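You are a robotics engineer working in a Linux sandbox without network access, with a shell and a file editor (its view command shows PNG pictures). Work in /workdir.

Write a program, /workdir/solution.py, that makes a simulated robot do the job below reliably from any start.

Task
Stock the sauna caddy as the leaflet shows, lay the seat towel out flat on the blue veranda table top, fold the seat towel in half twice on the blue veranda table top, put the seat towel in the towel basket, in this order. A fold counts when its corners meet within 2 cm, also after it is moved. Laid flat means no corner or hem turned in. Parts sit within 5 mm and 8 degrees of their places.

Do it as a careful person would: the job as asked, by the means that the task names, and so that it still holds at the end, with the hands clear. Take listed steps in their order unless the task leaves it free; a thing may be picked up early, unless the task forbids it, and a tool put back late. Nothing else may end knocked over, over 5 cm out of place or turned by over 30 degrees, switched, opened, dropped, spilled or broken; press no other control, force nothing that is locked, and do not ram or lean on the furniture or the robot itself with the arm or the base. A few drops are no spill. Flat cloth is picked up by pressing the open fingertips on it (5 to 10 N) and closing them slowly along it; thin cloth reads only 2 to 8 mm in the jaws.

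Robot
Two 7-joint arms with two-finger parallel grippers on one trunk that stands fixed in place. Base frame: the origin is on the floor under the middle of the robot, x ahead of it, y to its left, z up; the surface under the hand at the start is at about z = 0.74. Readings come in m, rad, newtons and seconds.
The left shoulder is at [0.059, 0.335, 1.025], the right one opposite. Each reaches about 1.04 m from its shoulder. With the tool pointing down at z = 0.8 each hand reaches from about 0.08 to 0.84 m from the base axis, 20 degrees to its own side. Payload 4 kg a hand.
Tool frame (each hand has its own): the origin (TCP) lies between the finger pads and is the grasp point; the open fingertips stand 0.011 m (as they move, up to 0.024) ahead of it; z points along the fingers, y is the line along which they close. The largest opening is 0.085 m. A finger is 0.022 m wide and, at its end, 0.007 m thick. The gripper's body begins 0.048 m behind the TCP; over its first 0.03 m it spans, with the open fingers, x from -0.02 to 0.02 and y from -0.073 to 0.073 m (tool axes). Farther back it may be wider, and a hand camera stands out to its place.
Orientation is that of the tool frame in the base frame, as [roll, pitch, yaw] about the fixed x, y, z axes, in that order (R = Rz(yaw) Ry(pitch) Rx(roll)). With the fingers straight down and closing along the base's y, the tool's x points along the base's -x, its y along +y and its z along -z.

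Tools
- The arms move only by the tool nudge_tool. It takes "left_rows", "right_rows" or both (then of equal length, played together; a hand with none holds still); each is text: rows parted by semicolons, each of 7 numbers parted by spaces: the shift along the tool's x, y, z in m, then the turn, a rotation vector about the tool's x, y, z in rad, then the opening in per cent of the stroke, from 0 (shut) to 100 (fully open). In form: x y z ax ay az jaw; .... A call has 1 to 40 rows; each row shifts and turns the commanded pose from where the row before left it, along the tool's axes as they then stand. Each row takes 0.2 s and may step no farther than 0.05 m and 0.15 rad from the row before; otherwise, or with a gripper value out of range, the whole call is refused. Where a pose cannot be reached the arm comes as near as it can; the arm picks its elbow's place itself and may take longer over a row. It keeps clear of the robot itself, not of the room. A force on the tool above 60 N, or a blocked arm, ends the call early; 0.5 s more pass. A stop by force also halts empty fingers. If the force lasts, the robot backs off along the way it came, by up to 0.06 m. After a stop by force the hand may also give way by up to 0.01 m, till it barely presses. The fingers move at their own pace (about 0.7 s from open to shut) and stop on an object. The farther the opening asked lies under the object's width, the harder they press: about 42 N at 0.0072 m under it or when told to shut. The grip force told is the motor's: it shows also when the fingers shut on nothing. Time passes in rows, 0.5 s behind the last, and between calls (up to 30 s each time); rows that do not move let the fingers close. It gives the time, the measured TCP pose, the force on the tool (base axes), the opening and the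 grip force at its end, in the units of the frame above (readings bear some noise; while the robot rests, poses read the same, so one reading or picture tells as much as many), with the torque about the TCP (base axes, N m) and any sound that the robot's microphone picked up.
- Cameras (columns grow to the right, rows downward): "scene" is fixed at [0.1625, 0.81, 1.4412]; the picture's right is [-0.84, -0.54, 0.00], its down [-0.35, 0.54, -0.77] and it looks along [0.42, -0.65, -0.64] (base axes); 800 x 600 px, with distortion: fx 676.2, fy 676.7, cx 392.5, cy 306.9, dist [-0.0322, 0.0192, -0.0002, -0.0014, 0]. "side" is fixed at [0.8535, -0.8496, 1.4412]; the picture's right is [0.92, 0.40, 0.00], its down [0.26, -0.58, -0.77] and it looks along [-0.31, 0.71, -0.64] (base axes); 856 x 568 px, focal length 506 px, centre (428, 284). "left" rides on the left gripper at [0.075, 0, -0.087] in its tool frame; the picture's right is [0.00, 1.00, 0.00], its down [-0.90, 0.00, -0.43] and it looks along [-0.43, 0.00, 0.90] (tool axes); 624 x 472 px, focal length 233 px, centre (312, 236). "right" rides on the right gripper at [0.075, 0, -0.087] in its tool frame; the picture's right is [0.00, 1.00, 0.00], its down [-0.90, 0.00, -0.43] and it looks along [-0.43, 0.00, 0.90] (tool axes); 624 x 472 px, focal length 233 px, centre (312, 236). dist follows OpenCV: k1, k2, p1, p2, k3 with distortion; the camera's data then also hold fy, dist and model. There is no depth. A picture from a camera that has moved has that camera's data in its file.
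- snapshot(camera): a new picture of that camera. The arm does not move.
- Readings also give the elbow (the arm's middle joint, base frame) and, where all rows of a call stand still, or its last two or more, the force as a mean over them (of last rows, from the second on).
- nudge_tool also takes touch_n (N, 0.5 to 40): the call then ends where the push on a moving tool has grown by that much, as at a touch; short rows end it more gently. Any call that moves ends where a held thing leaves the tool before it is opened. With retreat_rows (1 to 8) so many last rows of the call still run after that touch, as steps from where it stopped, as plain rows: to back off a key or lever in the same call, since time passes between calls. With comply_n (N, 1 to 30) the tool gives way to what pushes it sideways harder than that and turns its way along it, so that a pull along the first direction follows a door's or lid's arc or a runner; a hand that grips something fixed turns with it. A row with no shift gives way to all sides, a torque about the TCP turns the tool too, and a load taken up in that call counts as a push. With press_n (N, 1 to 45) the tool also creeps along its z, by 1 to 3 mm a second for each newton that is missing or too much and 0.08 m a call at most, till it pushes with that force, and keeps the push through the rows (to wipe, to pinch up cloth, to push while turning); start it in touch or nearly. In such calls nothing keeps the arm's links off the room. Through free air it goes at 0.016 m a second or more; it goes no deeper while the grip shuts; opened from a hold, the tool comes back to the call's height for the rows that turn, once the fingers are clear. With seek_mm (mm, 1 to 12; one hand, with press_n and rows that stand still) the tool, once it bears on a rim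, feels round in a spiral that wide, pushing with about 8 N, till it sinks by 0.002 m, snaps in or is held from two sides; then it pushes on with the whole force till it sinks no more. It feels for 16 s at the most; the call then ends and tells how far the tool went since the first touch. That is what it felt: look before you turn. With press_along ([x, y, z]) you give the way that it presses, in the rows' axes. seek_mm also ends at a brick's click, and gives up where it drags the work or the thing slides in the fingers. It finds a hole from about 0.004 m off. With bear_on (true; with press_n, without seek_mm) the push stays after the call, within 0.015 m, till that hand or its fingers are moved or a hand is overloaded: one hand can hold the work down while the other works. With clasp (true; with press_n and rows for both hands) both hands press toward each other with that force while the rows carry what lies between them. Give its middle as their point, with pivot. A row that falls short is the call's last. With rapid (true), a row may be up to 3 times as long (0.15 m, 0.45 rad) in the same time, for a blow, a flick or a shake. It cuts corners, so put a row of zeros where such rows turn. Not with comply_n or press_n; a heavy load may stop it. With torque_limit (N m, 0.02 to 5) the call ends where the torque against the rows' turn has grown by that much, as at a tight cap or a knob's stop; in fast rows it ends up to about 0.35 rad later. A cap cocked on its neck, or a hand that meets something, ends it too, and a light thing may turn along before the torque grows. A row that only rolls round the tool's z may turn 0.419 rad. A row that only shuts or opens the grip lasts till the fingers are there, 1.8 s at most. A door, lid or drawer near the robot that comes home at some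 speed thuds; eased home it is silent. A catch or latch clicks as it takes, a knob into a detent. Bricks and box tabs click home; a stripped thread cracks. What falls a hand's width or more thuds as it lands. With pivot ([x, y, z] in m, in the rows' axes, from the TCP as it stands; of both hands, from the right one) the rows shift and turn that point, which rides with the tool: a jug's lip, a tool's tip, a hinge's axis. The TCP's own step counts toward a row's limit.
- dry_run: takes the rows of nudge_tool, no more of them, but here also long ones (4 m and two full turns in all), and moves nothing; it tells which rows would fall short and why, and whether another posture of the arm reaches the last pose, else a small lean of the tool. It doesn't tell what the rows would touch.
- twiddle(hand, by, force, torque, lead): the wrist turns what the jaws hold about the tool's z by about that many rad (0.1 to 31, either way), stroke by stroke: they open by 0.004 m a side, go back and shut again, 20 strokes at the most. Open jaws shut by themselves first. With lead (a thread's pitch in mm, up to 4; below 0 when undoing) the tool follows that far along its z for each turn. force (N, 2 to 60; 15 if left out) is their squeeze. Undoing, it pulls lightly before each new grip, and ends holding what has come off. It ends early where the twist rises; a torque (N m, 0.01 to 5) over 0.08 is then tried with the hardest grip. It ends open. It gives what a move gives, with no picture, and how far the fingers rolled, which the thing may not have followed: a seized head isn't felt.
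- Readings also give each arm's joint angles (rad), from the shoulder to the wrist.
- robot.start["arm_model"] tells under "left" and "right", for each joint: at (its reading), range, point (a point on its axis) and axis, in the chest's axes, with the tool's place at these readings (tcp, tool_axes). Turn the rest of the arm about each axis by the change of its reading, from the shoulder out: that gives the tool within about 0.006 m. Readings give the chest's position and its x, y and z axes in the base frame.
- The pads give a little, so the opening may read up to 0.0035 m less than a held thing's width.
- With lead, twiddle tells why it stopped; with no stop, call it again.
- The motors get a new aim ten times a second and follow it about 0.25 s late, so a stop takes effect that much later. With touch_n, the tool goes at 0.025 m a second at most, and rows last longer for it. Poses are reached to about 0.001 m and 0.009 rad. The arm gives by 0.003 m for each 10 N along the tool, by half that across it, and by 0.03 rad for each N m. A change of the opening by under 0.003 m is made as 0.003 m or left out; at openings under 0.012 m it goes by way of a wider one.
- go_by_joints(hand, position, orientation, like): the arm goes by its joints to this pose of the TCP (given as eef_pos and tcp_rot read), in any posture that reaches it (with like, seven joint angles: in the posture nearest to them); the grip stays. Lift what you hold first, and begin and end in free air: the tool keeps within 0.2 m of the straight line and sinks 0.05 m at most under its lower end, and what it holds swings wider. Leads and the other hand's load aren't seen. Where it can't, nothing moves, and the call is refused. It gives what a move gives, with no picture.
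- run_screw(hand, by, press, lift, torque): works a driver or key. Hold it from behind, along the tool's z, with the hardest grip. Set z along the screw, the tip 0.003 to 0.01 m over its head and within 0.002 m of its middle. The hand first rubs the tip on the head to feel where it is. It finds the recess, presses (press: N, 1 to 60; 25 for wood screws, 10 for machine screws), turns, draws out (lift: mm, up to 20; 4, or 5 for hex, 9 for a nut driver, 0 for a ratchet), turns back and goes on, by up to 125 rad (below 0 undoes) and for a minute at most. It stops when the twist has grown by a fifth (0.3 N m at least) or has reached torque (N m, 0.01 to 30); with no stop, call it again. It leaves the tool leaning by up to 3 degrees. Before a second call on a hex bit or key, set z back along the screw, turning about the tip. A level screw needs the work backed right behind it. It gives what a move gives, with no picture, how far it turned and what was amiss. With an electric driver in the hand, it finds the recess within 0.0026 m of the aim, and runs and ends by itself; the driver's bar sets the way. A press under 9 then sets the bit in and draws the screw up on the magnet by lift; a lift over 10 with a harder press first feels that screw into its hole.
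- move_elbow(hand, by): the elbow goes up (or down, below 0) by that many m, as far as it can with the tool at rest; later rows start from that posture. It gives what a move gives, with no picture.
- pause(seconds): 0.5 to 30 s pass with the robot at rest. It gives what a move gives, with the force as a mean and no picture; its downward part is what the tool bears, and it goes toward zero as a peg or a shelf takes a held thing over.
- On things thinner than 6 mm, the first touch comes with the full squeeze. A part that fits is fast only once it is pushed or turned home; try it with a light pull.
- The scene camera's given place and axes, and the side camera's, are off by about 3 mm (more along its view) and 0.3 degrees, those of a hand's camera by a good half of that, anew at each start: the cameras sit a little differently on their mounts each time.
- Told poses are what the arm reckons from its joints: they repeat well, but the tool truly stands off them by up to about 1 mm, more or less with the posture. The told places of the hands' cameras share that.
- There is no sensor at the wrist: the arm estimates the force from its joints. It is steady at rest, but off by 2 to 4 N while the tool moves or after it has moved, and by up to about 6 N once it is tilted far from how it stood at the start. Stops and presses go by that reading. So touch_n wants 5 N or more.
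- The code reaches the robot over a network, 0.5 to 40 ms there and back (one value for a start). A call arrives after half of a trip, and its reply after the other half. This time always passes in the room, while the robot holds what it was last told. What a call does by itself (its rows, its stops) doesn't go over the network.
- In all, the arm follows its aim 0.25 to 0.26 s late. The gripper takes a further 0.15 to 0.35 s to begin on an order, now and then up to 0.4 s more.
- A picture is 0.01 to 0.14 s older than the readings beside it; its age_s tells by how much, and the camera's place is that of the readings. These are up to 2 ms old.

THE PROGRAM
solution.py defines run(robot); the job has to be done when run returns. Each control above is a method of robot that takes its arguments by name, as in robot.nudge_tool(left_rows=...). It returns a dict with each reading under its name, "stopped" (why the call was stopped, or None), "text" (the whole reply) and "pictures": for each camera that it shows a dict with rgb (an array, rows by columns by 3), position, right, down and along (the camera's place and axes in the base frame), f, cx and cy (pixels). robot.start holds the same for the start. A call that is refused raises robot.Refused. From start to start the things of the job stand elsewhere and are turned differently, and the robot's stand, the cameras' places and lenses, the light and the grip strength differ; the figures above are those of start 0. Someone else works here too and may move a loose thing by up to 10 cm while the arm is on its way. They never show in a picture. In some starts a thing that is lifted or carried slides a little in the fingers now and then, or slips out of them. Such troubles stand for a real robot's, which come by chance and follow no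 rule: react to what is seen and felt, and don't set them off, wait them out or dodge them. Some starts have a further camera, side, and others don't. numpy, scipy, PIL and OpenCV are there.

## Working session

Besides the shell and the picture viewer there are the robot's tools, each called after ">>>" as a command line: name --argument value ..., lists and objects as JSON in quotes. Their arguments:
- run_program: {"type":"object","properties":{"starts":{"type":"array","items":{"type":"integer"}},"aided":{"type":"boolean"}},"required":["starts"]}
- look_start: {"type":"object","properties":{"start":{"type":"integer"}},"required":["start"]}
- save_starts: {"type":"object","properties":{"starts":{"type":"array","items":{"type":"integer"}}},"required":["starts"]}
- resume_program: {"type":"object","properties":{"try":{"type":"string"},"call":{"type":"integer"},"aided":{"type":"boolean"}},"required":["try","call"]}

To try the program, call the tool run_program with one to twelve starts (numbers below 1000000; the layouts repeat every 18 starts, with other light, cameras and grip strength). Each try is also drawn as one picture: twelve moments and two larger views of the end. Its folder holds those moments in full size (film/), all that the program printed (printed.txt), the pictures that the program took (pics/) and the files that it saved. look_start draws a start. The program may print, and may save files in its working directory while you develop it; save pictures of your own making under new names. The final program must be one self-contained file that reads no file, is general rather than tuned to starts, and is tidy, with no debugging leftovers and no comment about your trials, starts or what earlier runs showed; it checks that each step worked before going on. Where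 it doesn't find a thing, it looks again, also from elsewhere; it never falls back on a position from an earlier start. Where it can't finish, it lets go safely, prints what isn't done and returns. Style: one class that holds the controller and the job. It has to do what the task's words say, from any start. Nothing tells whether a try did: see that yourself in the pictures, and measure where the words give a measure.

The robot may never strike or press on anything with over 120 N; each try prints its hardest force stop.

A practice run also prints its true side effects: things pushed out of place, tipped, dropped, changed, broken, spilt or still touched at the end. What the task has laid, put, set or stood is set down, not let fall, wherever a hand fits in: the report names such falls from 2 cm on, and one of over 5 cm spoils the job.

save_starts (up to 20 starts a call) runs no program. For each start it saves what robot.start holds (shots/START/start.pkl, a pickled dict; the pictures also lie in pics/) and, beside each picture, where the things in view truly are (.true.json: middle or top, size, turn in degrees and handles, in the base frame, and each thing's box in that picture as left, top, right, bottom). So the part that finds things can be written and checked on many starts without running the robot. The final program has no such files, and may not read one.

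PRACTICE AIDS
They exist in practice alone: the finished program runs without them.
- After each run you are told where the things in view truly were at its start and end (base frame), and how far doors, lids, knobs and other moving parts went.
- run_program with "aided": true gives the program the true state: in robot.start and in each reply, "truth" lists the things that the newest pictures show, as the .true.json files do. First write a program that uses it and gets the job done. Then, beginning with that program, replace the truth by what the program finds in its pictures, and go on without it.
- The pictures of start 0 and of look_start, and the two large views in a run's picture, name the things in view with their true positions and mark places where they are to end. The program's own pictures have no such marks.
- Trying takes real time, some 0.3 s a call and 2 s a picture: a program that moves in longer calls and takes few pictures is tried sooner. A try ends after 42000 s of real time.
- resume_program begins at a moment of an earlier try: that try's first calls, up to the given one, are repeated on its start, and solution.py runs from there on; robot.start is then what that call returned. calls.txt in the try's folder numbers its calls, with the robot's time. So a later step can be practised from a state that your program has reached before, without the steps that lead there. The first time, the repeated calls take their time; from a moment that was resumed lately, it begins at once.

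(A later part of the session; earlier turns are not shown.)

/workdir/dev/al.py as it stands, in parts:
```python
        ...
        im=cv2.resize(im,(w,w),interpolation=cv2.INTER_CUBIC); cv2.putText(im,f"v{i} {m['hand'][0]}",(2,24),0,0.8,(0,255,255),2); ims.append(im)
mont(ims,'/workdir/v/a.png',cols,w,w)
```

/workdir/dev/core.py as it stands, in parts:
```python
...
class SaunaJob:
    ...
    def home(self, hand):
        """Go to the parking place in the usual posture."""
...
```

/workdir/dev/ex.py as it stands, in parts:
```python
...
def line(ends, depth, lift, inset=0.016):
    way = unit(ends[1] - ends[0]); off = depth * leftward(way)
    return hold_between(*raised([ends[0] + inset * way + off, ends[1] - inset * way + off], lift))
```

```bash
cd /workdir/runs; for s in 36 37 39 40 42 51; do echo == $s; grep -B2 "out of reach" 093_start$s/log.txt | cut -c1-230 | head -24; done
```

```text
== 36
[152 v42 t218 r378] shut [(0.0056, [-1.9, -0.8, 6.8])]
[153 v42 t221 r412] eased [0.0032]
  [156] !! left hand out of reach, approached as far as the arm can: row 9 (row 9: joint 4 at its end (1 is at the shoulder); short by 0.014 m and 0.087 rad)
--
[190 v48 t307 r1083] eased [0.0024]
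[194 v49 t313 r1137] span 0.3427250685161897
  [200] !! left hand out of reach, approached as far as the arm can: row 12 (row 12: joint 6 at its end (1 is at the shoulder); short by 0.017 m and 0.122 rad)
== 37
[150 v42 t206 r364] shut [(0.0031, [0.6, -0.3, 5.8])]
[151 v42 t208 r392] eased [0.0031]
  [154] !! left hand out of reach, approached as far as the arm can: row 9 (row 9: joint 4, 6 at its end (1 is at the shoulder); short by 0.006 m and 0.035 rad)
--
[403 v86 t707 r3126] C pinched [[425, 125, 8], [428, -284, 0], [423, -285, 5], [422, 128, 22]] 0.775
[406 v86 t714 r3184] C down [[446, -215, 7], [428, -285, 0], [424, -287, 5], [433, -218, 19]] 0.785
  [411] !! left hand out of reach, approached as far as the arm can: row 4 (row 4: the arm would meet the other arm; short by 0.005 m and 0.052 rad)
--
[412 v88 t718 r3198] iron ['left'] [0]
[414 v88 t722 r3205] level left -0.0017
  [417] !! left hand out of reach, approached as far as the arm can: row 1 (row 1: the arm would meet the other arm; short by 0.009 m and 0.035 rad)
  [418] !! left hand out of reach, approached as far as the arm can: row 1 (row 1: the arm would meet the other arm; short by 0.034 m and 0.035 rad)
  [419] !! left hand out of reach, approached as far as the arm can: row 1 (row 1: the arm would meet the other arm; short by 0.042 m and 0.017 rad)
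  [420] !! left hand out of reach, approached as far as the arm can: row 1 (row 1: the arm would meet the other arm; short by 0.041 m and 0.0 rad)
== 39
[260 v59 t484 r1888] hems side [([[0.68, 0.332], [0.35, 0.348]], 1.94, 'side'), ([[0.325, -0.076], [0.652, -0.076]], 1.85, 'side'), ([[0.325, -0.076], [0.641, -0.084]], 1.82, 'side')]
[260 v59 t484 r1888] LAY side keep [0. 1.] 0.43 0.211
  [263] !! right hand out of reach, approached as far as the arm can: row 13 (row 13: the arm would meet the other arm; short by 0.035 m and 0.087 rad)
--
[395 v78 t763 r3237] shut [(0.004, [-1.4, 0.7, 6.5])]
[396 v78 t765 r3258] eased [0.004]
  [398] !! left hand out of reach, approached as far as the arm can: row 3 (row 3: joint 1, 7 at its end (1 is at the shoulder); short by 0.039 m and 0.052 rad)
== 40
[318 v72 t531 r1862] AT half 318
[318 v72 t531 r1862] STEP second
  [320] !! left hand out of reach, approached as far as the arm can: row 7 (row 7: joint 3, 7 at its end (1 is at the shoulder); short by 0.032 m and 0.017 rad)
--
[326 v73 t543 r1875] AT half 326
[326 v73 t543 r1875] STEP second
  [328] !! left hand out of reach, approached as far as the arm can: row 8 (row 8: joint 3, 7 at its end (1 is at the shoulder); short by 0.032 m and 0.017 rad)
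--
[334 v74 t556 r1889] AT half 334
[334 v74 t556 r1889] STEP second
  [336] !! left hand out of reach, approached as far as the arm can: row 7 (row 7: joint 3, 7 at its end (1 is at the shoulder); short by 0.011 m and 0.017 rad)
--
[342 v75 t570 r1904] AT half 342
[342 v75 t570 r1904] STEP second
  [344] !! left hand out of reach, approached as far as the arm can: row 7 (row 7: joint 3, 7 at its end (1 is at the shoulder); short by 0.011 m and 0.017 rad)
--
[392 v82 t667 r2386] hems None [([[0.371, -0.015], [0.647, -0.168]], 0.83, 'side'), ([[0.371, -0.015], [0.637, -0.17]], 0.82, 'side'), ([[0.647, -0.168], [0.679, 0.259]], 0.82, 'far')]
[392 v82 t667 r2386] LAY side keep [-0. -1.] 0.43 0.199
  [394] !! left hand out of reach, approached as far as the arm can: row 34 (row 34: joint 3, 7 at its end (1 is at the shoulder); short by 0.004 m and 0.017 rad)
--
[402 v83 t702 r2450] shut [(0.0024, [0.9, 1.6, 4.6])]
[403 v83 t705 r2471] eased [0.0024]
  [405] !! left hand out of reach, approached as far as the arm can: row 3 (row 3: joint 1, 7 at its end (1 is at the shoulder); short by 0.009 m and 0.017 rad)
[409 v85 t719 r2592] T kite open 0.26 top 0.918 [[0.534, 0.127, 0.746], [0.586, 0.001, 0.766], [0.545, -0.181, 0.901], [0.51, 0.004, 0.741]]
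== 42
[369 v73 t632 r2577] shut [(0.0068, [-1.9, 1.8, 8.8])]
[370 v73 t635 r2602] eased [0.0029]
  [372] !! left hand out of reach, approached as far as the arm can: row 4 (row 4: joint 1, 7 at its end (1 is at the shoulder); short by 0.03 m and 0.052 rad)
--
[379 v75 t658 r2798] shut [(0.0029, [-1.0, 0.8, 6.7])]
[380 v75 t660 r2825] eased [0.0029]
  [383] !! right hand out of reach, approached as far as the arm can: row 2 (row 2: joint 3, 7 at its end (1 is at the shoulder); short by 0.007 m and 0.017 rad)
--
[394 v77 t689 r3046] shut [(0.0068, [-1.3, 0.1, 8.5])]
[395 v77 t692 r3071] eased [0.0023]
  [397] !! left hand out of reach, approached as far as the arm can: row 2 (row 2: joint 3, 7 at its end (1 is at the shoulder); short by 0.004 m and 0.017 rad)
  [398] !! left hand out of reach, approached as far as the arm can: row 3 (row 3: joint 3, 7 at its end (1 is at the shoulder); short by 0.011 m and 0.035 rad)
  [402] !! left hand out of reach, approached as far as the arm can: row 4 (row 4: joint 1, 7 at its end (1 is at the shoulder); short by 0.03 m and 0.052 rad)
--
[422 v81 t752 r3511] no room [ 0.479  0.264  0.    -0.01   0.182  0.05 ] [ 0.45   0.209  0.01   0.     0.182 -0.5  ]
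[422 v81 t752 r3511] LAY side keep [0. 1.] 0.43 0.182
  [424] !! right hand out of reach, approached as far as the arm can: row 33 (row 33: joint 3, 7 at its end (1 is at the shoulder); short by 0.004 m and 0.017 rad)
--
[428 v82 t773 r3535] no room [0.479 0.265 0.    0.03  0.114 0.05 ] [ 0.45   0.169  0.01   0.     0.114 -0.5  ]
[428 v82 t773 r3535] LAY side keep [0. 1.] 0.43 0.183
  [430] !! right hand out of reach, approached as far as the arm can: row 34 (row 34: joint 3, 7 at its end (1 is at the shoulder); short by 0.004 m and 0.017 rad)
--
[434 v83 t794 r3560] no room [ 0.479  0.264  0.    -0.014  0.182  0.05 ] [ 0.45   0.209  0.01   0.     0.182 -0.5  ]
[434 v83 t794 r3561] LAY side keep [0. 1.] 0.43 0.182
== 51
[171 v48 t250 r422] shut [(0.0061, [-1.0, -0.4, 6.1])]
[172 v48 t253 r448] eased [0.0029]
  [175] !! left hand out of reach, approached as far as the arm can: row 10 (row 10: joint 4, 6 at its end (1 is at the shoulder); short by 0.011 m and 0.052 rad)
--
[347 v78 t602 r2430] == quarter 41
[347 v78 t602 r2430] AT quarter 347
  [348] !! left hand out of reach, approached as far as the arm can: row 5 (row 5: the arm would meet the other arm; short by 0.012 m and 0.0 rad)
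--
[361 v81 t635 r2562] == quarter 48
[361 v81 t635 r2562] AT quarter 361
  [362] !! left hand out of reach, approached as far as the arm can: row 5 (row 5: the arm would meet the other arm; short by 0.028 m and 0.0 rad)
--
[375 v84 t670 r2702] == quarter 45
[375 v84 t670 r2702] AT quarter 375
  [376] !! left hand out of reach, approached as far as the arm can: row 5 (row 5: the arm would meet the other arm; short by 0.026 m and 0.0 rad)
```

```bash
cd /workdir/dev; cat > /tmp/face.py <<'E'
import re,glob,numpy as np
for d in sorted(glob.glob('/workdir/runs/093*')+glob.glob('/workdir/runs/092*')+glob.glob('/workdir/runs/084*')):
    out=[]
    for l in open(d+'/log.txt'):
        if m:=re.search(r'v(\d+) .* T round open (\S+) top \S+ (.*)',l):
            c=np.array(eval(m[3]))*1000
            if float(m[2])>=0.97:
                a,b=c[1]-c[0],c[3]-c[0]; face='A' if a[0]*b[1]-a[1]*b[0]<0 else 'B'
                out.append(f"{face}{'L' if c[0,1]>c[1,1] else 'R'}{np.linalg.norm((c[0]-c[2])[:2])-np.linalg.norm((c[1]-c[3])[:2]):+.0f}")
        elif m:=re.search(r'C (hung|half) (\[\[.*\]\])',l):
            c=np.array(eval(m[2]))
            if np.linalg.norm(c[0]-c[3])<60 and np.linalg.norm(c[0]-c[1])>380:
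                u=(c[0]-c[1])[:2]/np.linalg.norm((c[0]-c[1])[:2])
                out.append(f"{m[1]}({(c[0]-c[3])[:2]@u:.0f},{-(c[2]-c[1])[:2]@u:.0f})")
        elif 'STEP second' in l: out.append('2nd')
        elif (m:=re.search(r'\] (shut|chewed) \[\((\S+?),',l)) and any(o=='2nd' for o in out[-4:]): out.append(m[1][0]+str(round(1000*float(m[2]),1)))
        elif (m:=re.search(r'\] eased \[(\S+?)\]',l)) and any(o=='2nd' for o in out[-5:]): out.append('e'+str(round(1000*float(m[1]),1)))
        elif m:=re.search(r'== quarter (\d+)',l): out.append(f'<{m[1]}>')
    print(d.split('/')[-1],' '.join(out)[:330])
E
python3 /tmp/face.py
```

```text
084_start18 BR+35 BR+13
084_start19 BL+6 BL+7 half(11,6) 2nd s12.3 half(11,7) 2nd s11.2 half(9,7) 2nd s11.2 half(10,7) 2nd s11.2 half(9,7) 2nd s10.9 half(8,7) 2nd s11.2 half(6,7) 2nd s10.9 half(6,7) 2nd s11.2 half(6,7) 2nd s11.2
084_start21 BL+22 BL+16 hung(-7,4) BL+40 BL+16
084_start23 BL+14 half(14,2) 2nd s3.1 e2.7 half(21,2) 2nd s5.4 e2.7 half(22,2) 2nd s3.1 e3.1 <62> s6.5 e6.1
084_start25 AL+47 AL+47 BL+39 BL+22 BL+27 BL+20 BL+21 BL+19
084_start26 BL+37 BL+26 BL+40 BL+29 AL+20
084_start27 
084_start30 BL+17 BL+16 half(20,-1) 2nd s7.3 e6.7 <21> s3.6 e3.6 <25> <55> <41>
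084_start31 AR+40 AR+6 AR+29 AR+4 AR+6 half(13,-7) 2nd s10.4 half(14,-5) 2nd s6.5 e6.0 <19> s6.0 e5.7
084_start32 
084_start33 AR+31 AR+54 BR+23 BR+24 AR+19 AR+12 half(8,-7) 2nd s12.5 half(8,-5) 2nd s9.9 half(9,-3) 2nd s10.3
084_start35 BL+1 half(4,-4) 2nd s8.5 e4.9 <15> s6.5 e5.9
092_start11 BL-7 hung(-0,-7) half(-5,1) <18>
093_start36 AL+2 hung(7,2) half(6,0) 2nd s7.1 c8.4 c8.0 c7.6 e7.6 <8>
093_start37 AL+9 BL+3 BL+3 hung(6,4) half(1,6) 2nd s6.1 e2.4 AL+0 AL-2 hung(-1,7) half(4,2) 2nd s6.5 e6.1 s4.8 e4.4 e1.7
093_start38 BL+31 BL+31 AL+16 AL+9 hung(8,2) half(10,-0) 2nd s4.6 e4.2 <82> s6.8 e4.6
093_start39 BL+8 hung(-12,33) hung(-7,9)
093_start40 AL+17 hung(4,15) half(6,7) 2nd half(6,7) 2nd half(6,7) 2nd half(6,7) 2nd s6.4 s2.4 e2.4 s0.0 e0.0
093_start42 BL+9 hung(7,5) half(6,10) 2nd s8.1 c4.8 e3.6 AL+9 hung(25,-1) hung(10,125) BL+16 hung(11,13)
093_start43 AL+13 AL+13 hung(8,4) half(10,6) 2nd s7.9 c7.6 c8.4 c7.6 e7.2 <19>
093_start46 BL+9 hung(7,-3) half(1,5) 2nd s2.3 e2.3 half(1,5) 2nd s7.9 c6.9 e2.6 half(1,5) 2nd s9.6 c5.6 e2.6 <126> e5.3
093_start47 
093_start48 BL+16 hung(10,10) half(4,7) 2nd s8.2 c3.1 e3.1 half(2,8) 2nd s8.6 c3.1 e3.1 half(2,8) 2nd s6.6 e2.7 <140> s5.9 e3.9
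093_start51 AL+62 AL+37 BL+9 hung(7,11) half(3,8) 2nd s6.7 e4.0 <41> s6.4 e4.0 <48> <45>
093_start52 BL+16 hung(15,12) half(1,10) 2nd s3.2 e2.9 half(26,10) 2nd s4.8 e3.2 half(6,10) 2nd s8.1 c3.2 e3.2 <86> e6.0
```

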